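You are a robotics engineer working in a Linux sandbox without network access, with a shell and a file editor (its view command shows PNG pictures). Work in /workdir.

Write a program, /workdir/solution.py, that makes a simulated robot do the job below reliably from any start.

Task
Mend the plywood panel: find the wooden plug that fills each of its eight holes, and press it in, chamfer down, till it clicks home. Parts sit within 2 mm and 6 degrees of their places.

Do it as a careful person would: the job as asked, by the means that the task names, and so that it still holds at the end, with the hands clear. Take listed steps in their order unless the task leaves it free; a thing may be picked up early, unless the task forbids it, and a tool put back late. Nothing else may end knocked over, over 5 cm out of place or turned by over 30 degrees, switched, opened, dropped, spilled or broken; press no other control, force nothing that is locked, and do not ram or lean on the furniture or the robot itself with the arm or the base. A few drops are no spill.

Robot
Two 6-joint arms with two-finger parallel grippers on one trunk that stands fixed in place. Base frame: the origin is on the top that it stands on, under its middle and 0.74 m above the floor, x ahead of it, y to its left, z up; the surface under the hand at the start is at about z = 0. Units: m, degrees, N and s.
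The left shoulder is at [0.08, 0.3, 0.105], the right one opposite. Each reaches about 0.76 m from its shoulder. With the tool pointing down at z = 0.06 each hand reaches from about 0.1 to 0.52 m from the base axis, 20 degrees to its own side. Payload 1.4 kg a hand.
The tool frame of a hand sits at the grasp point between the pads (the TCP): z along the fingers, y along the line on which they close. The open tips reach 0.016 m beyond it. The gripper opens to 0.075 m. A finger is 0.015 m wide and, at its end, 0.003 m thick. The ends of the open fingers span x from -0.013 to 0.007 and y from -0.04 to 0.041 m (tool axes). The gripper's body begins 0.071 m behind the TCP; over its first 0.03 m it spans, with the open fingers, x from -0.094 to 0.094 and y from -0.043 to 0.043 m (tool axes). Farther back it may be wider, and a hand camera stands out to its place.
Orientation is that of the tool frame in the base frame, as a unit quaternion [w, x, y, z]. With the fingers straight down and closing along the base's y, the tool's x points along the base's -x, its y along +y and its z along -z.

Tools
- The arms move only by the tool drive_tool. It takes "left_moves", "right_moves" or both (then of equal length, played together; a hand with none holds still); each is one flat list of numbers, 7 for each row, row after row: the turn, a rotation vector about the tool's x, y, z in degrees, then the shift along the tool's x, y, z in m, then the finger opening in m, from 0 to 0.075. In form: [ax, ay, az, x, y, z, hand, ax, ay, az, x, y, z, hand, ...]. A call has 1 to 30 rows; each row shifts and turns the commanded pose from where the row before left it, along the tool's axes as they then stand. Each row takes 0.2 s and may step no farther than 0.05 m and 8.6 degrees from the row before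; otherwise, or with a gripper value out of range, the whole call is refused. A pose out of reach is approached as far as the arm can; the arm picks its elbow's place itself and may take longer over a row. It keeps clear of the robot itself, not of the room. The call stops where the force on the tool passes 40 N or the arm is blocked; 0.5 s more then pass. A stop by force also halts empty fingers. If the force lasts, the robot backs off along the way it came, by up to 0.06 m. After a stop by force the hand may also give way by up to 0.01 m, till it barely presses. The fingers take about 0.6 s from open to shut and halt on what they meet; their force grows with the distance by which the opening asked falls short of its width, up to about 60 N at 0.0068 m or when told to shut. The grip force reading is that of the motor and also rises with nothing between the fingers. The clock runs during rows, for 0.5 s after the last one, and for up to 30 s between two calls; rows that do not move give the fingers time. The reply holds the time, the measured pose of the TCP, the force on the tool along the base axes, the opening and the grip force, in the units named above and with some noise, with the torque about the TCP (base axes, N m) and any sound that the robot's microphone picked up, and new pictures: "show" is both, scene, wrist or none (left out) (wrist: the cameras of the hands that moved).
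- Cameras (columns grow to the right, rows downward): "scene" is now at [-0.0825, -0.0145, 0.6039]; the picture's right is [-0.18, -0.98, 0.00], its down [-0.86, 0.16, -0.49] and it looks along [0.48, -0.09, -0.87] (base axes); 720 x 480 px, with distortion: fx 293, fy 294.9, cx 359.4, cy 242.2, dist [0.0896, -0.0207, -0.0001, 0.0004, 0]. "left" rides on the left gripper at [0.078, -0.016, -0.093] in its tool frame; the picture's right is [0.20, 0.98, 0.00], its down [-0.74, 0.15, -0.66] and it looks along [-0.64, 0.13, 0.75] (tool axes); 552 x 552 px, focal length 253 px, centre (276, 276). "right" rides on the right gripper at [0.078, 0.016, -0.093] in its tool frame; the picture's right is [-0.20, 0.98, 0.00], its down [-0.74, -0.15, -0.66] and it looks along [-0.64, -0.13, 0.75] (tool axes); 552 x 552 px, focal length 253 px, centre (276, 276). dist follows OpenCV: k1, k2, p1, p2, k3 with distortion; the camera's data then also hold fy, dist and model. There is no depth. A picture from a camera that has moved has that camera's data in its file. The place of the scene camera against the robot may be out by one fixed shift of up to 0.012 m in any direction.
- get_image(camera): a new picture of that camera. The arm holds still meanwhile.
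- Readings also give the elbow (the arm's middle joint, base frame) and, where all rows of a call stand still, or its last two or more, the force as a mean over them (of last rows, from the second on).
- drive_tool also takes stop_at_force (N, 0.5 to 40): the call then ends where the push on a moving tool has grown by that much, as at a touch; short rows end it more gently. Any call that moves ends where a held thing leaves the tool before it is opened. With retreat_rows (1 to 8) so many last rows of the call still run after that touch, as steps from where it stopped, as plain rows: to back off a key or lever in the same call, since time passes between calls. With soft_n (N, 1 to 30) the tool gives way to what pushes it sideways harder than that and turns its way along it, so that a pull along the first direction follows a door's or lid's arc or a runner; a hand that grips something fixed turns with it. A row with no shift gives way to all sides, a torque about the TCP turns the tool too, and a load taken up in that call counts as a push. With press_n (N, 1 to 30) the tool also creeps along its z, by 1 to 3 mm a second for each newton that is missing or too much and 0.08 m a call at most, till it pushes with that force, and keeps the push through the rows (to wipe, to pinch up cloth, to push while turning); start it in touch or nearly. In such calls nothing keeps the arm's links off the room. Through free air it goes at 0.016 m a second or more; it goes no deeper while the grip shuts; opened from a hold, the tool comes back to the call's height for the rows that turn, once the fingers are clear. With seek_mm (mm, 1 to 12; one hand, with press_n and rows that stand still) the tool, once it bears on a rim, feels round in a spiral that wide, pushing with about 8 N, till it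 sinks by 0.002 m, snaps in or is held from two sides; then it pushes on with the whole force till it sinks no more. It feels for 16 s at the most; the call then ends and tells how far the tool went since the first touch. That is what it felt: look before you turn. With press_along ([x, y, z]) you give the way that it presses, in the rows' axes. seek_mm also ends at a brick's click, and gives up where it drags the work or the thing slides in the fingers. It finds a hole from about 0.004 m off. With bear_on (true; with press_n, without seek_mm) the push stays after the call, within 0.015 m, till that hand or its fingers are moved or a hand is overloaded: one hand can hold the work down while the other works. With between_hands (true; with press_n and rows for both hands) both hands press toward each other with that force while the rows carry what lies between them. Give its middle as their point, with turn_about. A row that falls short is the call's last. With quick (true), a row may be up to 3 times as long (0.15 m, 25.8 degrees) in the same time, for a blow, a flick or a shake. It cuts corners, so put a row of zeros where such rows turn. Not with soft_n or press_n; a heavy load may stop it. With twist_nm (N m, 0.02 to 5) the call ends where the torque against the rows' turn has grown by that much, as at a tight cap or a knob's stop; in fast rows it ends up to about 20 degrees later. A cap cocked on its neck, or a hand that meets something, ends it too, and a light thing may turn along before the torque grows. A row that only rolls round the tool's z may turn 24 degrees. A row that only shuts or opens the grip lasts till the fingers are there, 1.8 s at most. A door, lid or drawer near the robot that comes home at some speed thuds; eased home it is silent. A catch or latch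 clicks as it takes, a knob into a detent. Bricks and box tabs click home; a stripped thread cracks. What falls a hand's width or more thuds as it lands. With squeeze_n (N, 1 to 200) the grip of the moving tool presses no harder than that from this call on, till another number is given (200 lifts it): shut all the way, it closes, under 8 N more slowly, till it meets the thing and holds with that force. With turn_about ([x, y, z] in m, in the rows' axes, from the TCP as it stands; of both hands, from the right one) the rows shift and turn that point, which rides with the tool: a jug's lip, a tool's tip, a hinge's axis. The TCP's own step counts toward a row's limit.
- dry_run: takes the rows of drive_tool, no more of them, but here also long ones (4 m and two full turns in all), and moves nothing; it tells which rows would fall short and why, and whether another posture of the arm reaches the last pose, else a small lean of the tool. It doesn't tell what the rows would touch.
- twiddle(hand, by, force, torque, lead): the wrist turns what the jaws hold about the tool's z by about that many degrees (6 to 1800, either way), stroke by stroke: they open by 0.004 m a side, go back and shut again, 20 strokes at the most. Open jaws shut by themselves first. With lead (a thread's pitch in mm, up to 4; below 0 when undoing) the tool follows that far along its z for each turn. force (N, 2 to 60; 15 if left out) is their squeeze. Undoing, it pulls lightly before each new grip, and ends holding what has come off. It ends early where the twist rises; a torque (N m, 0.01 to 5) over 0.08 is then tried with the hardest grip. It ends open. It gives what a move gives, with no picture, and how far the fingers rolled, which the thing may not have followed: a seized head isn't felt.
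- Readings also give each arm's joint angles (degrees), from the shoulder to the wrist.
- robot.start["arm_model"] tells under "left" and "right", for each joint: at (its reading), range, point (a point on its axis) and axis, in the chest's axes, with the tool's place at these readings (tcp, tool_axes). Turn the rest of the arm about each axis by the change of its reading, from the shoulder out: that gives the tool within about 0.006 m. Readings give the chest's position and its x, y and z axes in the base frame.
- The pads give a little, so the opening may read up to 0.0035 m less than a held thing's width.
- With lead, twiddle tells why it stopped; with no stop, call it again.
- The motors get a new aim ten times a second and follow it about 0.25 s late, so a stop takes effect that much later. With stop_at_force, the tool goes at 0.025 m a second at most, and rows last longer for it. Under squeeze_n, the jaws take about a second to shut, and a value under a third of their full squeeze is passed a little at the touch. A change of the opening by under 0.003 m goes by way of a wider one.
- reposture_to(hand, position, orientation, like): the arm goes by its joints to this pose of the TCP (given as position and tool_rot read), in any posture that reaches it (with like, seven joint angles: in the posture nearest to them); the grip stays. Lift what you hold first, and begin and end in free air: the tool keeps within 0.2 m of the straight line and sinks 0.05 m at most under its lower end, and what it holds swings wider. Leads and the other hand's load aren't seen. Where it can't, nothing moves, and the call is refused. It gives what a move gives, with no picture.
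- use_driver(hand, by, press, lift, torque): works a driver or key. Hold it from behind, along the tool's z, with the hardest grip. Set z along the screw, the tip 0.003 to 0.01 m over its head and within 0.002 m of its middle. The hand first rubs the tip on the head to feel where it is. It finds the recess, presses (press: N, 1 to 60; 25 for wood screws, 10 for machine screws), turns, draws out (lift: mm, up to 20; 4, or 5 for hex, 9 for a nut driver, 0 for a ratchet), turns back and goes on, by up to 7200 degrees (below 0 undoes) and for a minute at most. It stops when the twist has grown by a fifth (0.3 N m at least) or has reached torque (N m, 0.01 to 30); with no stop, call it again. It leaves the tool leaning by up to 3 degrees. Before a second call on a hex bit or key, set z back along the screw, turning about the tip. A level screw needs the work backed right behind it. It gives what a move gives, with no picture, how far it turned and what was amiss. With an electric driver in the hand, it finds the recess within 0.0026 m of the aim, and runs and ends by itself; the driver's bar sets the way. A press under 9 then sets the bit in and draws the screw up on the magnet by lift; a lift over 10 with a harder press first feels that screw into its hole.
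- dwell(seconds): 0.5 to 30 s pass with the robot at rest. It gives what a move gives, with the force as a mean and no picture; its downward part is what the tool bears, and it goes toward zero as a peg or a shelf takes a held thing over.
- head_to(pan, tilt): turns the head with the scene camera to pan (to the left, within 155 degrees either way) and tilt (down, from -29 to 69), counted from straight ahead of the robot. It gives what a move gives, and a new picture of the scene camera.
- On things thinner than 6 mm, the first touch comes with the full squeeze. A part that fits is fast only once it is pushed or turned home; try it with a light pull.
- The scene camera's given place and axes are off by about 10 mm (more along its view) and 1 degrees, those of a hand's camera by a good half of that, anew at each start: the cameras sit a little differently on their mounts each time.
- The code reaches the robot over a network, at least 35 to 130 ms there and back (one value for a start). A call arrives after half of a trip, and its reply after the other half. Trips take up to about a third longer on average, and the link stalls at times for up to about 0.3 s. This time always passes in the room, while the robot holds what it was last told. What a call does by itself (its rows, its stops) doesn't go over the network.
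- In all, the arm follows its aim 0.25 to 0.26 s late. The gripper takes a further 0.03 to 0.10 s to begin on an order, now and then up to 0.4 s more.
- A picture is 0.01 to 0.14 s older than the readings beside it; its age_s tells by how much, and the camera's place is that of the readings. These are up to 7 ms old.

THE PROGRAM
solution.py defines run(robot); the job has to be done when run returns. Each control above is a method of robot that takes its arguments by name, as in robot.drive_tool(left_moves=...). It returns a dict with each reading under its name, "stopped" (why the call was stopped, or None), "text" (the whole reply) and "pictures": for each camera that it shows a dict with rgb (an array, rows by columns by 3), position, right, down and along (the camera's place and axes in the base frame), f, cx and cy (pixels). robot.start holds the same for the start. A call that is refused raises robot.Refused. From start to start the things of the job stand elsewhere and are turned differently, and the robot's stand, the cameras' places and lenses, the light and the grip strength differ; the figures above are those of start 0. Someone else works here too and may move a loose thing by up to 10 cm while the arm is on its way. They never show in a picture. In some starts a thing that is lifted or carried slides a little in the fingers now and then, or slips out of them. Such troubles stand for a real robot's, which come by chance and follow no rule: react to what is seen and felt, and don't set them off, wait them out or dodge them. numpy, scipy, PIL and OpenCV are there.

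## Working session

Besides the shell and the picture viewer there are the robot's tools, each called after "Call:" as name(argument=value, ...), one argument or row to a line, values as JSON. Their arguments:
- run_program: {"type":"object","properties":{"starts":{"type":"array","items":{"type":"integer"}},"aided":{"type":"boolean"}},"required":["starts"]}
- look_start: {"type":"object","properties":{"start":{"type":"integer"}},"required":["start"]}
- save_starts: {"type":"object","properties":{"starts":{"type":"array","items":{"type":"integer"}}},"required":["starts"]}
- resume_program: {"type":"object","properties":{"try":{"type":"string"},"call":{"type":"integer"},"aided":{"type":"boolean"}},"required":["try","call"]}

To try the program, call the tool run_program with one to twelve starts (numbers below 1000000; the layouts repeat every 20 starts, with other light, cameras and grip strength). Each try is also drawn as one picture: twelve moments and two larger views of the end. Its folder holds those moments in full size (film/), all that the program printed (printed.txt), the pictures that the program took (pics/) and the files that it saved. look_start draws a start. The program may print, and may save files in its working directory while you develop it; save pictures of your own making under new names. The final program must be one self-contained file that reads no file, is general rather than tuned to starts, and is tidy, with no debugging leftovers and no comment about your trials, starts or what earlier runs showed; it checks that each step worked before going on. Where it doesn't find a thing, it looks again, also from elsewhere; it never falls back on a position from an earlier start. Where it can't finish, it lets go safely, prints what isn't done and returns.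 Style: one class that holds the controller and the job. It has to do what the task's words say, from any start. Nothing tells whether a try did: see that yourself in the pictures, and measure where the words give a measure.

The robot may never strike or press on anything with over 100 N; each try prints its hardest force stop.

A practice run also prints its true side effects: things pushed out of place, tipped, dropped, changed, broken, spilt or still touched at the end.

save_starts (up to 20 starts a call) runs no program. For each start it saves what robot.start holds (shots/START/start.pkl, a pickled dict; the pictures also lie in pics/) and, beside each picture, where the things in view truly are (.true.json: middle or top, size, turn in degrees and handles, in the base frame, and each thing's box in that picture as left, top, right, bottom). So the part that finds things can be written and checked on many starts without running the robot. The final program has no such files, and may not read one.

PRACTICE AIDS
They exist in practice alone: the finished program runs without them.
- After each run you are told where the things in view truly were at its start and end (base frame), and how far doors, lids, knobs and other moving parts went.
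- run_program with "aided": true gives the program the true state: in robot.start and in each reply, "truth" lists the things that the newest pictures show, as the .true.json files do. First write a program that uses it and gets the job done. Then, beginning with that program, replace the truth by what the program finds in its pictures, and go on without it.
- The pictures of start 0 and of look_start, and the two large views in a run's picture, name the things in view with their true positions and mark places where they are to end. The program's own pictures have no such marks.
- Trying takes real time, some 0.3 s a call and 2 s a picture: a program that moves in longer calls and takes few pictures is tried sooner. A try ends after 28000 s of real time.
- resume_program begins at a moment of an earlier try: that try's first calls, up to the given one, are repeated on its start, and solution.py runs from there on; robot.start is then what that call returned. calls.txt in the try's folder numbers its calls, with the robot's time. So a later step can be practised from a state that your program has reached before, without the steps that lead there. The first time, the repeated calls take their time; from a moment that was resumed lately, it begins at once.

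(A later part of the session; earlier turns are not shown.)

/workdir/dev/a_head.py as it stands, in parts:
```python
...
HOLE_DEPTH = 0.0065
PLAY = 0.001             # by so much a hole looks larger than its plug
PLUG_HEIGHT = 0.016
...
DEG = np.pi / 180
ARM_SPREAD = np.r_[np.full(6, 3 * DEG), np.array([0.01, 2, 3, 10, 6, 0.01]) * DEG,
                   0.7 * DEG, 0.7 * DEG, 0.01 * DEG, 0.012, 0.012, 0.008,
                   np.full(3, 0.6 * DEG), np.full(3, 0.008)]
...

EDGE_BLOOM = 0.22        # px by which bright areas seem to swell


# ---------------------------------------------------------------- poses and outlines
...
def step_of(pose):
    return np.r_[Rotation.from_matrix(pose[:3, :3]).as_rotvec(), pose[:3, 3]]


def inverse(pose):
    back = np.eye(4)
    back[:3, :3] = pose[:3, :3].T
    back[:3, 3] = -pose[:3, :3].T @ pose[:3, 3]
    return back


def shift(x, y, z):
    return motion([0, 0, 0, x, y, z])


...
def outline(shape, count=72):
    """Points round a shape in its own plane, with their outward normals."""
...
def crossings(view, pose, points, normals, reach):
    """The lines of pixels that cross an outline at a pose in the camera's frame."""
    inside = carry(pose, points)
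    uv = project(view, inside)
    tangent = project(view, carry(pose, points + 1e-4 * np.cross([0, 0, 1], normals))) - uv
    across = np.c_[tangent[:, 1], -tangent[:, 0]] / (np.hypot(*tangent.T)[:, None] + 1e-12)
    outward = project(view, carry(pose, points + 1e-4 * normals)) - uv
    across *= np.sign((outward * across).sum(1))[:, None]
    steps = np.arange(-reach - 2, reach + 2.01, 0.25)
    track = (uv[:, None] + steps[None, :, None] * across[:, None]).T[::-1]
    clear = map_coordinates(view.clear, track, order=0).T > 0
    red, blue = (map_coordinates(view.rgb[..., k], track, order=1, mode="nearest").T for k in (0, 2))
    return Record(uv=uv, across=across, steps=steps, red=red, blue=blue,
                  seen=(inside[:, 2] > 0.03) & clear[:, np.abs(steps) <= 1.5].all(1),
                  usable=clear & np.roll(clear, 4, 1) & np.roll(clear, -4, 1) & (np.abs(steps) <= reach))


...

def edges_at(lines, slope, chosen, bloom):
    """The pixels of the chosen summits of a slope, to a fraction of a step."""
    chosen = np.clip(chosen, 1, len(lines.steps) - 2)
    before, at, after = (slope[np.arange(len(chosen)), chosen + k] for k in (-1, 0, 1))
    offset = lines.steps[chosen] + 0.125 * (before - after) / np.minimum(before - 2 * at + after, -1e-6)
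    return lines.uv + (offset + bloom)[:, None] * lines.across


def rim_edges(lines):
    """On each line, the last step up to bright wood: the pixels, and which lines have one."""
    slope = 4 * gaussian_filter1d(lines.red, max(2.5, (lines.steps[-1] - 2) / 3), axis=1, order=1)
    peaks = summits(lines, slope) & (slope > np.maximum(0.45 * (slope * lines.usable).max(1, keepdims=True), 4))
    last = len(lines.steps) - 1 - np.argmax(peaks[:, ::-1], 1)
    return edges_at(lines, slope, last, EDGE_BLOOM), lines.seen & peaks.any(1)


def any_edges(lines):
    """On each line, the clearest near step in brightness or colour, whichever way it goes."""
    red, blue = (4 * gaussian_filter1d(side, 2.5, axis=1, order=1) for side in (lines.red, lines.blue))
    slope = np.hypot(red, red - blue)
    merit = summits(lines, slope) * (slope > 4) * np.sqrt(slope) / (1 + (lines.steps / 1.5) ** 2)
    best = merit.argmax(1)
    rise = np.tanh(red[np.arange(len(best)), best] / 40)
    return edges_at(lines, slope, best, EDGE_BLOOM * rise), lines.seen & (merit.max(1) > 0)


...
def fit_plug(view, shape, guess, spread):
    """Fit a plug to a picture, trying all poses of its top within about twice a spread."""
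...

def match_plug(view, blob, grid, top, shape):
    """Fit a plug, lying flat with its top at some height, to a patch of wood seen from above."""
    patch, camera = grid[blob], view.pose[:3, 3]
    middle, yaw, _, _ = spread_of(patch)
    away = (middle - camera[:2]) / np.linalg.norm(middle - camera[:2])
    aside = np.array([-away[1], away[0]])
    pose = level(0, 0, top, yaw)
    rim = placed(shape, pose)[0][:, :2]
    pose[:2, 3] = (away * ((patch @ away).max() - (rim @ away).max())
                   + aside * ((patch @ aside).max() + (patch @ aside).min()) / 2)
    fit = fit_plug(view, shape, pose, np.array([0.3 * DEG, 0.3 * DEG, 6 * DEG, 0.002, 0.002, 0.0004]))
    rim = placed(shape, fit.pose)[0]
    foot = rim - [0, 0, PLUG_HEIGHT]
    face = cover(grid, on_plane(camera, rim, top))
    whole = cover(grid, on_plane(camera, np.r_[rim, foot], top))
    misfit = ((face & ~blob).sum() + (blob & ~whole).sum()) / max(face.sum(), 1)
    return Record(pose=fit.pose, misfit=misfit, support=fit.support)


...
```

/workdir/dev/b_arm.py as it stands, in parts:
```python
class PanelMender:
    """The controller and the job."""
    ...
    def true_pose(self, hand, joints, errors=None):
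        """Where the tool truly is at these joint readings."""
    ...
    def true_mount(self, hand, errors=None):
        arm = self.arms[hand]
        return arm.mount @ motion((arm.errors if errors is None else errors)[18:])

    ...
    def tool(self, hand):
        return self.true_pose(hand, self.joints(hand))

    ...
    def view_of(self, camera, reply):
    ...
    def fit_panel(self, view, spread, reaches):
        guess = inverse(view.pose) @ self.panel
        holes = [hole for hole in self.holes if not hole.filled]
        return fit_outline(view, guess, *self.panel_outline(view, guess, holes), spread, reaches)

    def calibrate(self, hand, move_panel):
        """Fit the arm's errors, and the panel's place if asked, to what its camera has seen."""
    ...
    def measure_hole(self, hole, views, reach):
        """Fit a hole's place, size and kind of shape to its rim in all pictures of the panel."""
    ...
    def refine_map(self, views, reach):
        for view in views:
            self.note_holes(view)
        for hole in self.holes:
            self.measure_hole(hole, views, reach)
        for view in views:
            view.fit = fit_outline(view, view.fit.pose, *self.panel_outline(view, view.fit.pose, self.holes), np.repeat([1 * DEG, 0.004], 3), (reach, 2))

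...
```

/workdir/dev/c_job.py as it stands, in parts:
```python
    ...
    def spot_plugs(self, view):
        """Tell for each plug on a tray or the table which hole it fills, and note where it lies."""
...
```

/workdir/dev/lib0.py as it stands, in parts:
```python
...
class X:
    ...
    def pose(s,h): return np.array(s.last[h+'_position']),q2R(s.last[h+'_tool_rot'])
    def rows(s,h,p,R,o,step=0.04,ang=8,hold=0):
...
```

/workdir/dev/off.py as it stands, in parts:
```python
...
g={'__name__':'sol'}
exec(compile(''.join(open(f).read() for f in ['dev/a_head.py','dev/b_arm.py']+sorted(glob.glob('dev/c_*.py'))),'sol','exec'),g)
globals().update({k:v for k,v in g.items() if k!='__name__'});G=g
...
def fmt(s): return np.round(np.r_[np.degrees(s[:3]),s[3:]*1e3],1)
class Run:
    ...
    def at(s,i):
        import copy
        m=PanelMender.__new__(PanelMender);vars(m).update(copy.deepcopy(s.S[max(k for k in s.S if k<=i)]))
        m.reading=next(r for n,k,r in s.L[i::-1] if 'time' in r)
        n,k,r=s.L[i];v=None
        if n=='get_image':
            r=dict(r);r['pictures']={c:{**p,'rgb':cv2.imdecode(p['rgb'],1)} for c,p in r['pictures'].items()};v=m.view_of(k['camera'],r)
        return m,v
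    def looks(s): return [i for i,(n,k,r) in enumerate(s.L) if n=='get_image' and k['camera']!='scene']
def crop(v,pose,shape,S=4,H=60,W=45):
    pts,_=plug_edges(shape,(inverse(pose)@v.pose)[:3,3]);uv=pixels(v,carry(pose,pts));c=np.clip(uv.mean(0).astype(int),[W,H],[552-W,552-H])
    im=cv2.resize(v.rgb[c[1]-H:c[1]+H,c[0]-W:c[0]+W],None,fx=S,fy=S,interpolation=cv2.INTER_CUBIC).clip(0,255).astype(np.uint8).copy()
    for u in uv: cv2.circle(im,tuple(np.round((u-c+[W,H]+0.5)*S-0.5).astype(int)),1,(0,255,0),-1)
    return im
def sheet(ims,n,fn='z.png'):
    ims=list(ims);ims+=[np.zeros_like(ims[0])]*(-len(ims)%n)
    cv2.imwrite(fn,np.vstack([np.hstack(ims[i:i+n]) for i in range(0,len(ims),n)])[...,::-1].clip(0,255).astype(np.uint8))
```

```bash
cd /workdir; awk '$1>=371 && $1<=410 || /truth/ && p; {p=($1>=371 && $1<=410)}' runs/019_start24/dbg.txt | cut -c1-170;  awk '$1>=50 && $1<=69' runs/019_start24/dbg.txt | cut -c1-170 | head -30
```

```text
371 728s ===== round hole of 20 by 20 mm 2
374 737s blob [0.203 0.08 ] [[20, 0.16, 0.61, 20.5]]
374 737s plan right True 0.0261 [0.2049 0.0814 0.0205] 40.0425
379 742s down [-0.1 -0.1  0.1  0.   0.1  0.4]
380 743s shut 0.0188 0.0202
         truth [([0.207, 0.084, 0.051], 0, -53.0)] [0.2052 0.0813 0.0599]
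382 744s grip [ 0.   0.   0.  -0.5 -0.3  1.4] 0.81 [ 0.   2.6  0.  -0.9  0.1  2.4] 0.98
         truth [([0.317, -0.309, 0.052], 3, -124.0)] [ 0.3119 -0.3117  0.0613]
384 748s grip [ 0.  -0.  -0.  -0.  -0.1  0.2] 0.84 [ 0.  -0.8  0.  -0.1 -0.1  0.2] 0.84
384 748s panel [ 0.1  0.1 -0.   0.3 -0.5 -0.2] 1.0 201 1.0 53
391 754s   landed [ 0.  -0.1 -0.2  0.3 -0.4  6.9] [0.5, -1.1, 2.8]
395 775s   seek [ 1.8  0.7 -0.  -1.2 -1.8  2.6] [-1.1, 2.4, 1.2] False
         truth [([0.317, -0.318, 0.054], 3, -124.0)] [ 0.3122 -0.3204  0.0634]
398 778s grip [ 0.  -0.   0.  -0.1 -0.1  0.3] 0.86 [ 0.  -0.9 -0.  -0.2 -0.1  0.3] 0.88
398 778s panel [ 0.  -0.1  0.3 -0.8 -0.1 -0. ] 1.0 202 1.0 67
405 784s   landed [ 0.1  0.3 -0.1 -1.3  0.1  4.7] [-0.4, -0.6, 2.1]
408 803s   seek [-0.4 -2.   0.  -2.8  1.   2. ] [-0.3, -1.0, 1.7] False
         truth [([0.309, -0.305, 0.049], 1, -124.0)] [ 0.3037 -0.3074  0.0586]
50 102s ===== round hole of 25 by 25 mm 1
53 110s blob [0.168 0.047] [[25, 0.17, 0.55, 20.8], [30, 0.1, 0.3, 20.1]]
53 110s blob [0.237 0.158] [[25, 0.05, 0.92, 19.8], [46, 0.15, 0.35, 20.1]]
56 120s blob [0.165 0.141] [[62, 0.01, 0.94, 18.6], [40, 0.57, 0.2, 20.2]]
56 120s blob [0.237 0.158] [[20, 0.03, 0.99, 19.9], [25, 0.19, 0.33, 19.9]]
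56 120s watch [0.2413 0.1644] 0
58 124s blob [0.167 0.057] [[25, 0.04, 0.96, 20.0], [30, 0.23, 0.32, 20.0]]
58 124s blob [0.236 0.079] [[58, 0.09, 0.95, 19.4], [46, 0.24, 0.38, 19.9]]
58 124s blob [0.304 0.156] [[40, 0.06, 0.96, 19.8], [30, 0.87, 0.44, 19.9]]
58 124s blob [0.236 0.165] [[20, 0.07, 0.97, 19.9], [25, 0.16, 0.37, 20.0]]
61 134s blob [0.168 0.047] [[30, 0.11, 0.32, 20.1], [25, 0.18, 0.54, 20.1]]
61 134s blob [0.237 0.158] [[25, 0.08, 0.78, 19.9], [46, 0.14, 0.34, 20.1]]
64 144s blob [0.165 0.141] [[62, 0.01, 0.91, 18.6], [40, 0.58, 0.16, 20.1]]
64 144s blob [0.237 0.158] [[20, 0.06, 0.98, 19.9], [25, 0.17, 0.37, 19.9]]
64 144s watch [0.241  0.1644] 0
66 148s blob [0.168 0.057] [[25, 0.06, 0.98, 20.0], [30, 0.22, 0.34, 20.0]]
66 148s blob [0.236 0.08 ] [[58, 0.09, 0.97, 19.4], [46, 0.24, 0.38, 19.9]]
66 148s blob [0.305 0.156] [[40, 0.06, 0.99, 19.8], [46, 0.88, 0.38, 20.1]]
66 148s blob [0.236 0.165] [[20, 0.09, 0.95, 19.8], [25, 0.17, 0.36, 20.0]]
69 158s blob [0.169 0.047] [[30, 0.1, 0.33, 20.1], [25, 0.18, 0.13, 20.0]]
69 158s blob [0.238 0.158] [[25, 0.06, 0.94, 19.9], [46, 0.15, 0.36, 20.1]]
69 158s TROUBLE the plug for the round hole of 25 by 25 mm could not be placed for sure
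69 158s ===== boat hole of 58 by 18 mm 1
```

```bash
cd /workdir; for s in 25; do echo "#### $s"; grep -E "holes|=====|seek|landed|TROUBLE| top|>>" runs/019_start$s/dbg.txt | grep -v "it sank" | sed -E 's/\[ */[/g; s/  +/ /g' | cut -c1-150 | awk '/landed/{l=$0; next} /seek/{split(l,a,"["); split($0,b,"]"); print b[1], b[3], " | landed", a[2]; next} {print}'; done | head -90
```

```text
#### 25
20 44s holes 10 [['r', 20.1, 20.1], ['r', 40.1, 40.1], ['r', 25.1, 25.1], ['b', 82.1, 28.2], ['o', 45.8, 20.5], ['b', 57.9, 17.9], ['r', 30.0, 30.0], 
49 107s ===== boat hole of 82 by 28 mm 1
69 134s seek [0.1 0.7 0.3 0.4 -0.7 -0.1  True  | landed -0.2 -0.1 0. 0.2 -0.2 5.7] 
73 139s ===== round hole of 30 by 30 mm 1
111 >> stopped in row 2 (right hand): the force on the tool passed its limit at 40 N (the readings are from after the ['the right tool went since the 
111 208s seek [-0.5 -0.8 -0.1 -2.1 0.8 4.7  False  | landed 0.2 -0.2 0.1 0.4 0.6 7.6] 
124 236s seek [0. -1.7 0.4 -3.4 -1.2 4.9  False  | landed 0.2 -0. 0.1 -0.2 0.4 7.6] 
138 265s seek [-0.6 1. 0.2 11.2 3. 8.8  False  | landed 0.1 -0.3 0.1 1.4 0.4 7.9] 
152 294s seek [0.8 -2. 0.3 -4.4 0. 6.5  False  | landed -0. -0.2 0.2 -0.4 0. 7.6] 
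152 294s TROUBLE the plug does not enter the round hole of 30 by 30 mm
164 312s ===== round hole of 30 by 30 mm 2
201 370s seek [-1.3 2.6 0.3 0.1 1.3 4.5  False  | landed -0.2 -0. 0. -0.2 -0.1 7.4] 
212 >> stopped in row 2 (right hand): the force on the tool passed its limit at 40 N (the readings are from after the ['the right tool went since the 
212 386s seek [1.4 0.6 -0.2 -2.2 -0.4 4.5  False  | landed -0.2 0.1 -0.1 -0. 0. 7.4] 
226 415s seek [-0.9 0.3 0.2 8.9 5.4 9.7  False  | landed -0.1 -0.1 0. 1.2 0.2 8. ] 
239 443s seek [-0.9 2.1 0. -0.7 1.3 4.2  False  | landed 0.2 0.2 -0. -1.6 0.5 6. ] 
239 443s TROUBLE the plug does not enter the round hole of 30 by 30 mm
251 461s ===== round hole of 30 by 30 mm 3
290 534s seek [-1.2 0.5 0.3 -1.3 0.4 3.1  False  | landed 0. -0.1 0.2 0.6 0.8 7.9] 
303 562s seek [0.2 -1.5 0.5 -3.2 0.4 3.1  False  | landed 0. 0.1 -0. -0. 0. 8. ] 
314 >> stopped in row 2 (right hand): the force on the tool passed its limit at 40 N (the readings are from after the ['the right tool went since the 
314 585s seek [1.5 -1.4 0. -2.5 -1.1 3.6  False  | landed -0.1 -0.2 0. 0.8 0.2 7.8] 
328 614s seek [0. 2.3 -0.1 -0.9 -0.3 3.3  False  | landed -0.2 0. -0.1 -0.2 -0.6 8.1] 
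328 614s TROUBLE the plug does not enter the round hole of 30 by 30 mm
340 633s ===== round hole of 30 by 30 mm 4
376 694s seek [-0. 1.8 0.5 -1.4 0.2 1.6  True  | landed 0. 0. 0.2 -1.4 0.4 4.5] 
380 699s ===== round hole of 25 by 25 mm 1
398 747s TROUBLE the plug for the round hole of 25 by 25 mm could not be placed for sure
398 747s ===== boat hole of 58 by 18 mm 1
420 780s ===== boat hole of 58 by 18 mm 2
443 826s seek [-2.9 -0.2 0.6 -0.5 2.6 1.2  False  | landed 0.1 0.1 -0. -0.5 0.5 5.5] 
452 >> snap ['stops so far: 3, the hardest at 40 N']
452 838s top [0.2 -0.1 -0.1 -1.5 -1.2 7.5] [-0.7, 0.7, 10.6] True
454 840s ===== oval hole of 62 by 30 mm 1
476 872s ===== oval hole of 62 by 30 mm 2
499 919s seek [0.9 -0.7 0.1 -0.8 -2.2 5.9  False  | landed -0. -0.1 0.1 0.2 -0.4 8.2] 
510 944s seek [2.3 3.3 0.2 -0.8 -1.8 2.5  True  | landed 0.3 -0.1 0. 0.6 -0.1 8. ] 
514 949s ===== round hole of 25 by 25 mm 2
532 996s TROUBLE the plug for the round hole of 25 by 25 mm could not be placed for sure
532 996s ===== oval hole of 46 by 20 mm 1
553 1028s ===== oval hole of 46 by 20 mm 2
578 1070s seek [2.4 5.6 1.2 6.4 -0.7 3.7  False  | landed 0.1 0. 0.3 -0.6 -0.3 5.4] 
594 1102s seek [2.3 4.3 1. 5.6 -0.6 3.9  False  | landed -0. 0.2 -0. 0.3 0.3 4.9] 
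610 1133s seek [2.1 6.1 1.1 6.7 -0.6 3.7  False  | landed -0.2 0.1 -0.1 0.2 -0.6 4.3] 
626 1165s seek [2. 4.6 1.2 4.7 -0.5 3.5  False  | landed -0.3 0.1 -0.1 -1.1 -0.2 5.4] 
626 1165s TROUBLE the plug does not enter the oval hole of 46 by 20 mm
638 1183s ===== oval hole of 46 by 20 mm 3
658 1210s seek [-0.5 0.3 -0.1 -1.5 -0.3 0.6  True  | landed -0.3 0.3 0.1 -0.1 -0.2 7.6] 
662 1215s ===== round hole of 20 by 20 mm 1
692 1256s ===== round hole of 20 by 20 mm 2
721 1309s seek [-2. -1.5 0.5 -1.8 1.7 1.9  False  | landed -0.3 0.1 0. -0.1 -0.2 4.8] 
730 >> snap ['stops so far: 3, the hardest at 40 N']
730 1320s top [-0.1 -0.2 -0.1 -0.1 0. 7.4] [1.5, -0.3, 11.0] True
732 1323s ===== round hole of 25 by 25 mm 3
762 1383s seek [3.4 -0.1 -0.2 -2.8 -2.9 4.1  False  | landed 0.1 -0.2 0.2 0.1 -0.2 8.2] 
776 1412s seek [0.5 -0.3 0.2 -3.8 1.2 8.5  False  | landed 0.2 -0.1 -0. 0.4 -0.2 7.9] 
789 1440s seek [0. -2.3 0.2 -2.4 0.9 7.7  False  | landed 0.1 -0.1 0.1 0.7 -0.4 8.1] 
802 1468s seek [-0.7 -1.7 -0.2 -4.2 0.6 3.5  False  | landed 0. -0. 0.1 -1. -0. 8.3] 
802 1468s TROUBLE the plug does not enter the round hole of 25 by 25 mm
814 1485s ===== round hole of 25 by 25 mm 4
840 >> stopped in row 2 (right hand): the force on the tool passed its limit at 40 N (the readings are from after the ['the right tool went since the 
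840 1536s seek [-0.5 -0.6 -0.1 -3.1 1. 4.1  False  | landed 0.2 0.2 -0. -0.4 -0.3 7.6] 
853 1564s seek [-0.4 -0.2 0. -3.3 1.5 5.4  False  | landed -0.1 -0.1 -0.1 0.2 -0.6 8.3] 
866 1591s seek [2. -1.7 0.3 -1.5 -2.5 8.   False  | landed -0. 0. 0.2 0.5 -0.1 8.3] 
880 1620s seek [0.2 -0.8 -0. -2.6 -1.9 4.5  False  | landed 0.1 -0.3 0.1 -0.4 0.5 7.7] 
880 1620s TROUBLE the plug does not enter the round hole of 25 by 25 mm
892 1638s ===== round hole of 40 by 40 mm 1
1043 1826s TROUBLE the plug for the round hole of 40 by 40 mm was not found
1043 1826s ===== round hole of 40 by 40 mm 4
1122 1920s TROUBLE the plug for the round hole of 40 by 40 mm was not found
1122 1920s ===== round hole of 25 by 25 mm 5
1148 1975s seek [-1.6 0.5 0.1 -2.8 0.4 1.9  True  | landed -0.1 -0.2 0.2 -0.1 0.3 8.3] 
```

```bash
cd /workdir; cat > dev/t13.py <<'E'
exec(open('dev/off.py').read())
R=Run('019_start24')
ims=[]
for i in (53,56,58):
    m,v=R.at(i);print(i,v.hand,np.round(v.joints/DEG,1),v.tool[:3,3],v.pose[:3,3],v.pose[:3,2]);ims.append(v.rgb[:400])
print(np.round(m.arms['right'].errors/ARM_SPREAD,1),np.round(m.arms['right'].errors[:12]/DEG,1))
print(np.round(m.arms['left'].errors/ARM_SPREAD,1))
R=Run('019_start25')
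for i in [i for i in R.looks() if 892<i<905][:3]:
    m,v=R.at(i);print(i,v.hand,np.round(v.joints/DEG,1),v.tool[:3,3]);ims.append(v.rgb[:400])
sheet([cv2.resize(i,None,fx=.9,fy=.9) for i in ims],3)
E
python dev/t13.py; awk '$1>=892 && $1<=905' runs/019_start25/dbg.txt | cut -c1-170;  awk '$1>=30 && $1<=49' runs/019_start25/dbg.txt | cut -c1-170
```

```text
53 right [72.5 31.1 74.1 73.5 87.6  0.6] [0.1662 0.0504 0.0789] [ 0.127  -0.0165  0.1638] [ 0.3217  0.575  -0.7522]
56 left [ 25.6 -11.5 125.7  63.5  89.8  87.8] [0.2407 0.1659 0.0739] [0.225  0.0918 0.1533] [ 0.1694  0.6387 -0.7505]
58 left [ 36.6 -11.4 114.3  64.3  89.8  -0.6] [0.2421 0.1676 0.1189] [0.1618 0.2032 0.1847] [ 0.6955 -0.3469 -0.6292]
[ 0.   0.1  0.1  0.   0.3 -0.2  0.   0.5  0.8  0.8  0.   0.  -0.  -2.   0.   0.   0.  -0.   0.1 -0.2 -0.1  0.2 -0.6  0.9] [ 0.   0.4  0.2  0.   1.  -0.7  0.   0.9  2.3  7.8  0.2  0. ]
[ 0.1 -0.1  0.4  0.8 -0.2  0.4 -0.   0.2 -0.3  1.1 -0.1  0.   0.5 -1.3 -0.   1.1 -0.1 -0.3 -0.4 -0.  -0.7 -0.4 -0.9  1.7]
895 left [ 26.4  44.3  55.3  78.9  88.8 -58.3] [0.4706 0.1262 0.075 ]
897 left [21.6 31.6 66.3 64.  88.4 -4.1] [0.4724 0.125  0.1178]
899 left [17.3 38.7 54.  78.3 87.9 41.9] [0.4718 0.1246 0.1217]
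892 1638s ===== round hole of 40 by 40 mm 1
895 1646s blob [0.328 0.021] [[25, 0.13, 0.76, 20.1]]
895 1646s blob [0.47  0.127] [[40, 0.08, 0.47, 20.3], [25, 1.75, 0.14, 20.0]]
895 1646s watch [0.4717 0.1278] 0
897 1649s blob [0.468 0.128] [[40, 0.07, 0.5, 20.2], [25, 1.81, 0.15, 20.0]]
897 1649s watch [0.4717 0.1278] 0.8727
899 1652s blob [0.468 0.126] [[40, 0.09, 0.53, 20.2], [25, 1.83, 0.18, 20.0]]
899 1652s watch [0.4717 0.1278] -0.8727
901 1656s blob [0.469 0.125] [[40, 0.08, 0.04, 20.0], [25, 1.77, 0.16, 20.0]]
902 1656s watch [0.4639 0.1256] 0
904 1658s blob [0.467 0.128] [[40, 0.05, 0.54, 20.8], [25, 1.83, 0.15, 20.0]]
904 1658s watch [ 0.193  -0.4406] 0
36 81s blob [0.399 0.047] [[58, 0.02, 0.71, 21.0], [46, 0.4, 0.17, 20.0]]
36 81s blob [0.467 0.127] [[40, 0.06, 0.01, 20.0], [46, 0.82, 0.28, 19.9]]
36 81s watch [0.3253 0.0158] 0
38 84s blob [0.326 0.019] [[30, 0.12, 0.26, 20.0], [25, 0.14, 0.05, 20.0]]
38 84s blob [0.395 0.044] [[62, 0.13, 0.37, 19.8], [58, 0.26, 0.58, 20.4]]
38 84s blob [0.463 0.124] [[40, 0.09, 0.55, 20.4], [62, 0.24, 0.29, 19.8]]
38 84s blob [0.392 0.131] [[20, 0.09, 0.62, 20.2], [25, 0.13, 0.31, 19.9]]
38 84s watch [ 0.3788 -0.5893] 0
41 91s blob [ 0.36  -0.687] [[46, 0.18, 0.94, 20.8], [40, 0.24, 0.27, 19.9]]
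41 91s blob [ 0.296 -0.633] [[82, 0.05, 0.96, 20.6], [62, 0.31, 0.22, 19.9]]
41 91s blob [ 0.376 -0.595] [[30, 0.13, 0.79, 20.3], [25, 0.6, 0.43, 20.0]]
41 91s watch [0.3181 0.1095] 0
44 97s blob [0.392 0.048] [[62, 0.1, 0.35, 19.8], [58, 0.32, 0.61, 20.5]]
44 97s blob [0.318 0.113] [[62, 0.07, 0.91, 21.0], [40, 0.61, 0.23, 20.1]]
44 97s blob [0.39  0.134] [[25, 0.09, 0.57, 19.8], [20, 0.21, 0.59, 20.1]]
44 97s watch [0.5269 0.3907] 0
46 102s watch [ 0.1565 -0.4756] 0
49 107s blob [ 0.291 -0.625] [[82, 0.25, 0.91, 20.4]]
49 107s ===== boat hole of 82 by 28 mm 1
```

View /workdir/z.png

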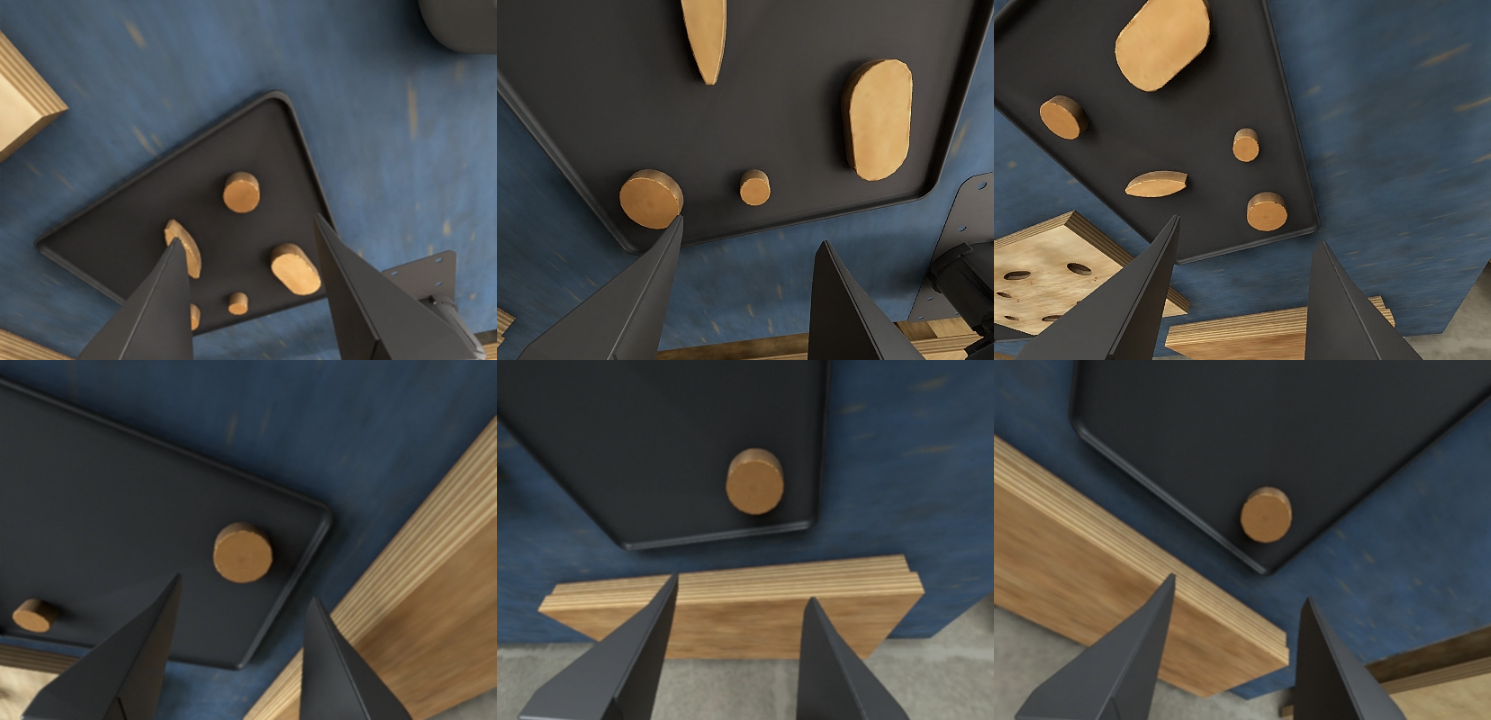

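```bash
cd /workdir; cat > dev/t13.py <<'E'
exec(open('dev/off.py').read())
ims=[]
orig=G['match_plug']
def mp(view,blob,grid,top,shape):
    r=orig(view,blob,grid,top,shape)
    if r.misfit<0.2:
        c=crop(view,r.pose,shape,S=5,H=36,W=36);cv2.putText(c,'%.1f %.2f %.2f'%(shape.length*1e3,r.misfit,r.support),(3,18),0,0.6,(255,255,255),1);ims.append(c)
    return r
G['match_plug']=mp
R=Run('019_start24')
m,v=R.at(53);m.spot_plugs(v)
R=Run('019_start25')
for i in (895,897):
    m,v=R.at(i);m.spot_plugs(v)
sheet(ims,4)
E
python dev/t13.py
```

```text
(no output)
```

View /workdir/z.png

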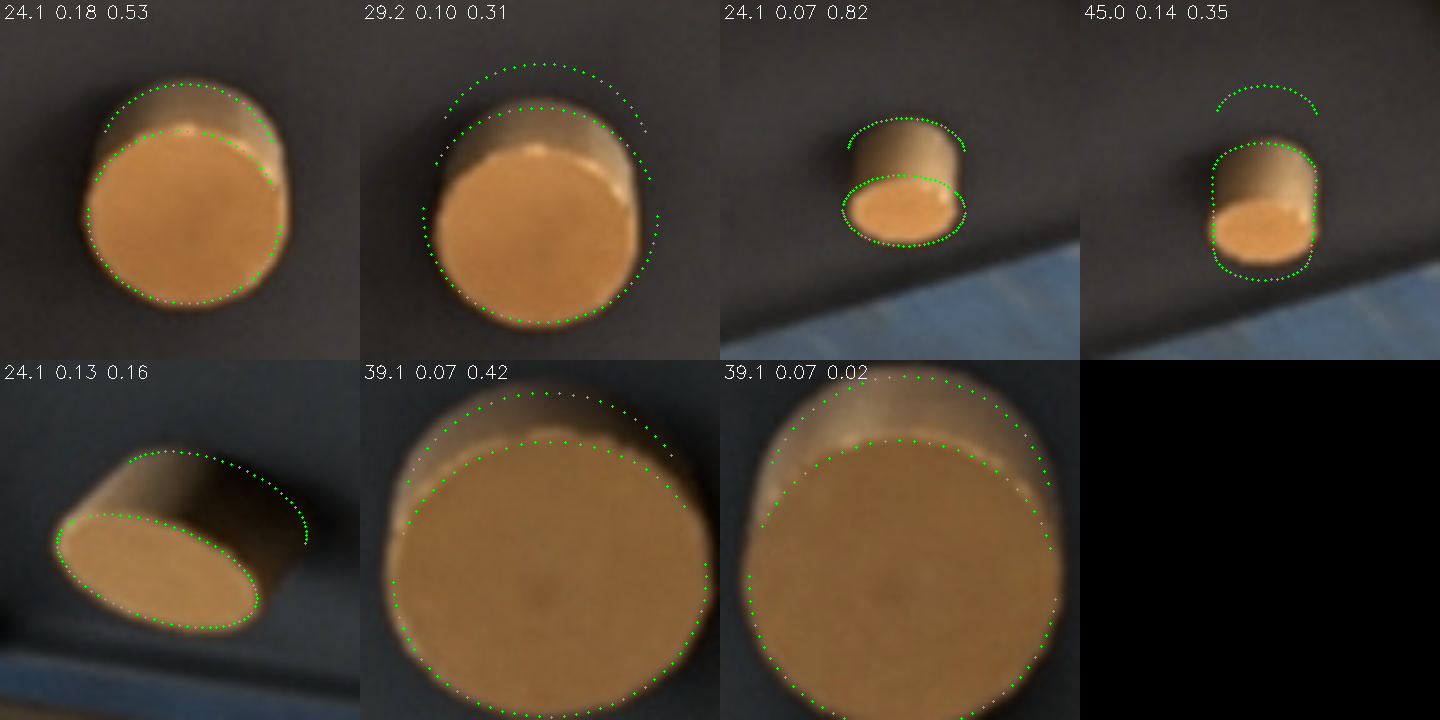

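```bash
cd /workdir; cat > dev/t14.py <<'E'
exec(open('dev/off.py').read())
import copy
true={20:(20,20),25:(25,25),30:(30,30),40:(40,40),46:(46,20),58:(58,18),62:(62,30),82:(82,28)}
def tr(k): return true[min(true,key=lambda t:abs(t-k.length*1e3))]
G['EDGE_BLOOM']=0
def gam(v,g):
    v=copy.copy(v);ref=np.percentile(v.rgb[...,0],90);v.rgb=(ref*(v.rgb/ref)**g/g**0.5).astype(np.float32);return v
def swell(v,shape,pose):
    pose=inverse(v.pose)@pose
    pts,n=outline(shape)
    for it in range(3):
        lines=crossings(v,pose,pts,n,2.5);e,f=any_edges(lines)
        cam=inverse(pose)[:3,3];far=((cam-pts)*n).sum(1)/cam[2]<-0.03
        miss=((e-lines.uv)*lines.across).sum(1)
        A=np.c_[lines.across,np.ones(len(pts))][f]
        x=least_squares(lambda x:A@x-miss[f],np.zeros(3),loss='cauchy',f_scale=0.4).x
        pose=shift(*(x[:2]*pose[2,3]/253),0)@pose
    return x[2]
for name in ('013','019_start22','019_start24','019_start25'):
    R=Run(name);looks=R.looks()
    m0,_=R.at(looks[12])
    out=[]
    for g in (1,1.6,2.2):
        m=copy.deepcopy(m0);views=[]
        for i in looks[:10]:
            v=m.view_of('right',{'pictures':{'right':{**R.L[i][2]['pictures']['right'],'rgb':cv2.imdecode(R.L[i][2]['pictures']['right']['rgb'],1)}}}) if False else None
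            mm=copy.copy(m);mm.reading=R.L[i-1][2];r=dict(R.L[i][2]);r['pictures']={c:{**p,'rgb':cv2.imdecode(p['rgb'],1)} for c,p in r['pictures'].items()}
            v=gam(mm.view_of('right',r),g);v.fit=m.fit_panel(v,np.repeat([1*DEG,0.004],3),(6,3,2));views.append(v)
        for k in m.holes: m.measure_hole(k,views,2)
        d=np.array([(k.length*1e3-tr(k)[0],k.width*1e3-tr(k)[1]) for k in m.holes])
        sw=[];sh=[]
        for i in looks[12:90]:
            m1,v=R.at(i)
            if m1.held:
                k=m1.held.hole;S=Record(kind=k.kind,length=tr(k)[0]/1e3,width=tr(k)[1]/1e3)
                continue
            if v.tool[2,3]>0.09: continue
            k=min([k for k in m1.holes if k.plug is not None],key=lambda k:np.linalg.norm((k.plug-v.tool)[:2,3]),default=None)
            if k is None or np.linalg.norm((k.plug-v.tool)[:2,3])>0.03 or k.plug[2,3]>0.03: continue
            S=Record(kind=k.kind,length=tr(k)[0]/1e3,width=tr(k)[1]/1e3);P=k.plug.copy();P[2,3]=0.02
            f=fit_plug(v,S,P,np.array([.001,.001,.1,.002,.002,.0001]))
            sw.append((v.hand[0],tr(k)[0],round(float(swell(gam(v,g),S,f.pose)),2)))
            if len(sw)>=7: break
        print(name,g,'holes dL %.2f dW %.2f sd %.2f'%(*d.mean(0),d[:,1].std()),' '.join('%s%d:%.2f'%s for s in sw))
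    del R
E
python dev/t14.py
```

```text
013 1 holes dL 0.28 dW 0.29 sd 0.09 r25:-0.17 r25:0.14 r25:-0.16 r25:0.20 r58:-0.26 r25:-0.16 r25:0.30
013 1.6 holes dL 0.33 dW 0.34 sd 0.09 r25:-0.25 r25:0.18 r25:-0.23 r25:0.12 r58:-0.33 r25:-0.25 r25:-0.03
013 2.2 holes dL 0.36 dW 0.37 sd 0.09 r25:-0.30 r25:-1.30 r25:-0.28 r25:-1.42 r58:-0.38 r25:-0.30 r25:-1.48
019_start22 1 holes dL 0.21 dW 0.24 sd 0.09 r82:-0.32 r25:-0.18 r30:-0.08 l58:-0.27 r58:-0.37 l62:-0.52 r62:-1.13
019_start22 1.6 holes dL 0.28 dW 0.31 sd 0.08 r82:-0.45 r25:-0.29 r30:-0.18 l58:-0.36 r58:-0.48 l62:-0.61 r62:-1.39
019_start22 2.2 holes dL 0.33 dW 0.36 sd 0.09 r82:-0.55 r25:-0.36 r30:-0.25 l58:-0.43 r58:-0.56 l62:-0.69 r62:-1.41
019_start24 1 holes dL -0.21 dW -0.09 sd 0.13 r25:0.31 l25:-0.41 r25:0.28 l25:-0.83 r58:0.08 r82:-0.07 r30:-0.11
019_start24 1.6 holes dL 0.04 dW 0.13 sd 0.09 r25:0.11 l25:-0.39 r25:0.10 l25:-0.35 r58:-0.12 r82:-0.34 r30:-0.30
019_start24 2.2 holes dL 0.23 dW 0.30 sd 0.08 r25:-0.03 l25:-0.38 r25:-0.03 l25:-0.74 r58:-0.25 r82:-0.53 r30:-0.44
019_start25 1 holes dL -0.34 dW -0.16 sd 0.18 r82:0.03 r30:0.09 r30:0.12 r30:0.21 r30:0.12 r30:0.18 r30:0.31
019_start25 1.6 holes dL -0.04 dW 0.09 sd 0.12 r82:-0.29 r30:-0.12 r30:-0.10 r30:0.00 r30:-0.07 r30:-0.02 r30:0.11
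019_start25 2.2 holes dL 0.18 dW 0.27 sd 0.09 r82:-0.50 r30:-0.28 r30:-0.25 r30:-0.15 r30:-0.22 r30:-0.16 r30:-0.03
```

```bash
cd /workdir; cat > dev/t15.py <<'E'
exec(open('dev/off.py').read())
import sys
for name in sys.argv[1:]:
    R=Run(name);looks=R.looks();cur=None;rows=[]
    for i in looks:
        st=R.S[i];h=st['held']
        if not h: cur=None;continue
        m,v=R.at(i)
        T=[t for t in R.L[i][2].get('truth',[]) if abs(t['size'][0]+0.0003-h.hole.length)<0.0015 and 'plug' in t['name']]
        if not T: continue
        if cur is None or not np.allclose(cur[0],h.origin): cur=(h.origin,h.expected.copy());rows.append([v.hand[0],round(h.hole.length*1e3),np.round(h.origin[:3,3]*1e3).astype(int),[]])
        nominal=0.020 if h.origin[2,3]>0.018 else 0.016
        z=(v.tool@cur[1])[2,3]-0.008+nominal-h.origin[2,3]
        rows[-1][3].append(round(float(T[0]['centre'][2]-z)*1e3,1))
    print(name)
    for r in rows: print('  ',*r[:3],r[3][:5])
E
python dev/t15.py 019_start22 019_start24 019_start25
```

```text
019_start22
   r 83 [ 221 -652   20] [0.4, 1.5]
   r 26 [244  46  20] [-0.3, 0.2]
   r 31 [ 306 -621   20] [-0.4, 1.0]
   l 59 [314  76  20] [0.5, 0.5]
   r 59 [278  43  19] [0.1, 0.5]
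   r 46 [ 282 -715   20] [-0.5, 0.1]
   l 62 [234 143  19] [0.8, 0.9]
   r 62 [142  64  16] [-0.5, 0.0]
   l 21 [308 166  20] [1.1, 0.8]
   r 21 [246  65  20] [0.2, -0.2]
   l 40 [381 160  20] [0.9, 1.1]
   r 40 [265  45  20] [-0.1, 0.2]
019_start24
   r 58 [242  72  21] [0.0, 1.3]
   r 82 [ 315 -632   21] [-0.1, 1.0]
   r 30 [ 393 -587   20] [-0.3, 0.9, 1.0, 1.0, 0.7]
   r 30 [ 329 -590   21] [0.3, 0.4]
   l 62 [165 145  19] [0.7, 0.3]
   r 25 [170  49  21] [0.0, 1.7]
   r 62 [168 101  21] [0.1, 2.1]
   l 20 [238 164  20] [0.4, 0.4]
   r 20 [205  81  21] [-0.4, 1.6, 1.6, 1.6, 2.0]
   r 20 [210  80  20] [0.2, 2.0, 2.3, 1.8, 2.3]
   r 20 [210  76  21] [0.3, 2.2, 1.8]
   r 46 [ 388 -683   21] [2.2, 2.3]
   r 46 [ 334 -599   21] [-0.1, 0.5, 0.6]
   l 40 [310 155  20] [-0.5, 0.5]
   r 40 [244  64  21] [-1.2, 1.1]
019_start25
   r 82 [ 297 -632   21] [0.1, 1.9]
   r 30 [ 378 -596   20] [1.0, 0.9, 2.0, 1.9, 1.3]
   r 30 [ 344 -597   20] [0.2, 1.7, 1.8, 2.0, 1.1]
   r 30 [ 320 -592   20] [-0.2, 1.2, 1.9, 1.1, 1.9]
   r 30 [ 321 -591   21] [-0.3, 1.1]
   l 58 [400  43  21] [-0.1, 0.9]
   r 58 [384  15  21] [0.2, 0.9]
   l 62 [321 114  21] [0.1, 1.2]
   r 62 [230  30  17] [-0.1, 1.2, 1.8]
   r 46 [ 362 -691   21] [1.8, 2.9]
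   r 46 [ 312 -621   21] [0.1, 1.9, 1.5, 1.8, 1.7]
   r 46 [ 309 -618   24] [-0.2, 1.2]
   l 20 [396 132  20] [-0.8, 2.3]
   r 20 [243  -8  17] [-0.3, 1.3]
   r 25 [331  18  21] [0.4, 1.2, 1.0, 0.7, 1.0]
   r 25 [329  11  21] [-0.3, 0.7, 1.4, 1.6, 0.8]
   r 25 [326  16  21] [-0.4, 1.2]
```

```bash
cd /workdir; python - <<'E'
s=open('dev/a_head.py').read()
s=s.replace('''
EDGE_BLOOM = 0.22        # px by which bright areas seem to swell
''','')
s=s.replace('''    return Record(uv=uv, across=across, steps=steps, red=red, blue=blue,''','''    # A blurred edge is symmetric only in linear light.
    top = np.maximum(red, blue).max(1, keepdims=True) + 1
    red, blue = (0.6 * top * (side / top) ** 2.2 for side in (red, blue))
    return Record(uv=uv, across=across, steps=steps, red=red, blue=blue,''')
s=s.replace("def edges_at(lines, slope, chosen, bloom):","def edges_at(lines, slope, chosen):").replace("(offset + bloom)[:, None]","offset[:, None]")
s=s.replace("edges_at(lines, slope, last, EDGE_BLOOM)","edges_at(lines, slope, last)")
s=s.replace('''    best = merit.argmax(1)
    rise = np.tanh(red[np.arange(len(best)), best] / 40)
    return edges_at(lines, slope, best, EDGE_BLOOM * rise), lines.seen''','''    return edges_at(lines, slope, merit.argmax(1)), lines.seen''')
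s=s.replace("PLAY = 0.001             # by so much a hole looks larger than its plug","PLAY = 0.0006            # by so much a hole looks larger than its plug")
open('dev/a_head.py','w').write(s)
E
cat > dev/mkcal.py <<'E'
# cache survey sightings + validation pairs
exec(open('dev/off.py').read())
import copy,sys,os
D=pickle.load(open('dev/caldata.pkl','rb')) if os.path.exists('dev/caldata.pkl') else {}
for name in sys.argv[1:]:
    R=Run(name);looks=R.looks();m,_=R.at(looks[24]);S={'right':[],'left':[]}
    for k in m.holes:k.filled=False
    def view(i):
        mm=copy.copy(m);mm.reading=R.L[i-1][2];r=dict(R.L[i][2]);r['pictures']={c:{**p,'rgb':cv2.imdecode(p['rgb'],1)} for c,p in r['pictures'].items()}
        return mm.view_of(R.L[i][1]['camera'],r)
    for h in S:
        for i in [i for i in looks if R.L[i][1]['camera']==h][:10 if h=='right' else 6]:
            v=view(i);v.fit=m.fit_panel(v,np.repeat([1*DEG,0.004],3),(6,3,2));S[h].append(v)
    for _ in range(2): m.refine_map(S['right'],2)
    for v in S['left']: v.fit=m.fit_panel(v,np.repeat([1*DEG,0.004],3),(6,3,2))
    print(name,[(round(k.length*1e3,1),round(k.width*1e3,1)) for k in m.holes],[round(v.fit.support,2) for h in S for v in S[h]])
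    for h in S:
        for v in S[h]: v.rgb=None;v.clear=None
        m.arms[h].sightings=S[h]
    pairs=[];cur=None
    for i in looks:
        h=R.S[i]['held']
        if not h: cur=None;continue
        T=[t for t in R.L[i][2].get('truth',[]) if abs(t['size'][0]+0.0003-h.hole.length)<0.0015 and 'plug' in t['name']]
        if not T: continue
        v=view(i)
        if cur is None or not np.allclose(cur[0],h.origin): cur=(h.origin,);pairs.append([v.hand,h.expected,[]])
        pairs[-1][2].append((v.joints,np.array(T[0]['centre'])))
    m.reading=None
    D[name]=(vars(m),pairs,R.L[0][2].get('truth'))
    del R
pickle.dump(D,open('dev/caldata.pkl','wb'))
E
python dev/mkcal.py 019_start22 019_start24 019_start25
cat > dev/t16.py <<'E'
exec(open('dev/off.py').read())
import copy
D=pickle.load(open('dev/caldata.pkl','rb'))
PanelMender.register=lambda s,v:None
base=ARM_SPREAD.copy()
def test(tag,**ch):
    G['ARM_SPREAD'][:]=base
    for k,x in ch.items(): G['ARM_SPREAD'][int(k[1:])]=x
    print(tag)
    for name,(d,pairs,T) in D.items():
        m=PanelMender.__new__(PanelMender);vars(m).update(copy.deepcopy(d))
        out=[]
        for h in ('right','left'):
            m.arms[h].errors=np.zeros(len(base))
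            for _ in range(3): m.calibrate(h,h=='right')
            res=np.array([fmt(step_of(inverse(m.true_pose(h,v.joints)@m.true_mount(h)@v.fit.pose)@m.panel)) for v in m.arms[h].sightings])
            dz=[]
            for hand,grip,L in pairs:
                if hand!=h or len(L)<2: continue
                e=[c[2]-(m.true_pose(h,q)@grip)[2,3] for q,c in L[:2]];dz.append((e[1]-e[0])*1e3)
            e=m.arms[h].errors
            print('  ',name[4:],h[0],'res',np.sqrt((res**2).mean(0)).round(2),'dz %.2f sd %.2f'%(np.mean(dz),np.std(dz)),(e[:14]/DEG).round(1))
if __name__=='__main__':
    test('base')
    test('no tilt',i12=0.01*DEG,i13=0.01*DEG)
E
python dev/t16.py
```

```text
019_start22 [(np.float64(20.5), np.float64(20.5)), (np.float64(40.4), np.float64(40.4)), (np.float64(25.5), np.float64(25.5)), (np.float64(82.6), np.float64(28.3)), (np.float64(46.4), np.float64(20.6)), (np.float64(58.6), np.float64(18.5)), (np.float64(30.4), np.float64(30.4)), (np.float64(62.1), np.float64(30.5))] [np.float64(0.99), np.float64(1.0), np.float64(1.0), np.float64(0.97), np.float64(1.0), np.float64(1.0), np.float64(1.0), np.float64(1.0), np.float64(1.0), np.float64(1.0), np.float64(0.98), np.float64(1.0), np.float64(0.97), np.float64(1.0), np.float64(0.99), np.float64(0.99)]
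019_start24 [(np.float64(40.3), np.float64(40.3)), (np.float64(25.3), np.float64(25.3)), (np.float64(82.5), np.float64(28.3)), (np.float64(46.3), np.float64(20.5)), (np.float64(58.4), np.float64(18.3)), (np.float64(30.4), np.float64(30.4)), (np.float64(20.4), np.float64(20.4)), (np.float64(62.0), np.float64(30.4))] [np.float64(1.0), np.float64(0.95), np.float64(1.0), np.float64(0.92), np.float64(1.0), np.float64(0.99), np.float64(0.98), np.float64(0.99), np.float64(0.99), np.float64(0.98), np.float64(0.97), np.float64(0.99), np.float64(0.99), np.float64(0.99), np.float64(0.99), np.float64(0.99)]
019_start25 [(np.float64(20.4), np.float64(20.4)), (np.float64(40.3), np.float64(40.3)), (np.float64(25.4), np.float64(25.4)), (np.float64(82.4), np.float64(28.3)), (np.float64(46.2), np.float64(20.5)), (np.float64(58.4), np.float64(18.3)), (np.float64(30.3), np.float64(30.3)), (np.float64(62.0), np.float64(30.3))] [np.float64(0.97), np.float64(0.93), np.float64(0.98), np.float64(0.92), np.float64(1.0), np.float64(0.92), np.float64(0.98), np.float64(0.93), np.float64(0.99), np.float64(0.96), np.float64(0.94), np.float64(0.95), np.float64(0.97), np.float64(0.97), np.float64(0.99), np.float64(0.96)]
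base
   start22 r res [0.08 0.06 0.15 0.72 0.4  0.28] dz 0.47 sd 0.51 [-0.   0.4 -0.4  0.3  1.9  4.2  0.   1.6 -0.3  9.1  0.2 -0.   0.1 -1.2]
   start22 l res [0.07 0.06 0.16 0.73 0.98 0.26] dz -0.06 sd 0.16 [ 1.   0.2  1.  -1.2  1.3  3.1 -0.   0.4  0.6  8.4 -0.3  0.   0.2 -1. ]
   start24 r res [0.13 0.09 0.15 0.73 0.55 0.28] dz 1.32 sd 0.67 [-0.   0.4  0.2  0.1  1.  -0.7  0.   0.9  2.1  7.7  0.1  0.  -0.  -1.4]
   start24 l res [0.06 0.07 0.12 0.65 0.89 0.37] dz 0.41 sd 0.57 [ 0.1 -0.4  1.3  2.1 -0.6  1.   0.   0.8  0.3  7.8 -0.2 -0.   0.3 -0.9]
   start25 r res [0.17 0.07 0.14 0.41 0.43 0.27] dz 1.23 sd 0.46 [-0.  -0.  -0.4 -0.9  1.5 -2.2  0.   1.1  1.1  8.8 -0.1  0.  -0.  -0.9]
   start25 l res [0.08 0.04 0.17 0.61 0.9  0.4 ] dz 1.37 sd 0.74 [ 0.8 -1.2  1.6 -1.8  1.3  3.7  0.   0.9 -0.7  8.2 -0.4  0.   0.5 -0.9]
no tilt
   start22 r res [0.2  0.29 0.15 1.04 0.54 0.51] dz 4.34 sd 0.91 [ 0.  -0.7 -0.7  0.2  2.   4.2  0.   1.5  0.6  6.9  0.1  0.  -0.  -0. ]
   start22 l res [0.07 0.14 0.23 1.1  1.4  0.87] dz -1.36 sd 0.83 [ 0.8 -0.5  1.1 -1.4  2.3  2.6  0.   1.1  0.8  9.3 -0.2 -0.   0.  -0. ]
   start24 r res [0.28 0.33 0.16 1.12 0.73 0.59] dz 5.70 sd 2.97 [-0.  -0.8 -0.  -0.2  1.2 -0.6 -0.   0.6  2.8  5.8 -0.1  0.  -0.  -0. ]
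   start24 l res [0.06 0.11 0.19 0.93 1.07 1.04] dz -0.72 sd 0.25 [-0.  -1.3  1.8  1.6  0.2  0.5  0.   1.5  1.6  7.4 -0.4  0.   0.  -0. ]
   start25 r res [0.25 0.23 0.14 0.72 0.61 0.52] dz 2.83 sd 1.00 [-0.  -0.7 -0.5 -1.1  1.6 -2.2  0.   0.7  1.5  7.4 -0.3 -0.  -0.  -0. ]
   start25 l res [0.07 0.12 0.22 0.97 0.9  1.07] dz -0.17 sd 0.11 [ 0.7 -1.7  1.6 -2.   2.2  3.3 -0.   2.2 -0.1  8.1 -0.  -0.   0.  -0. ]
```

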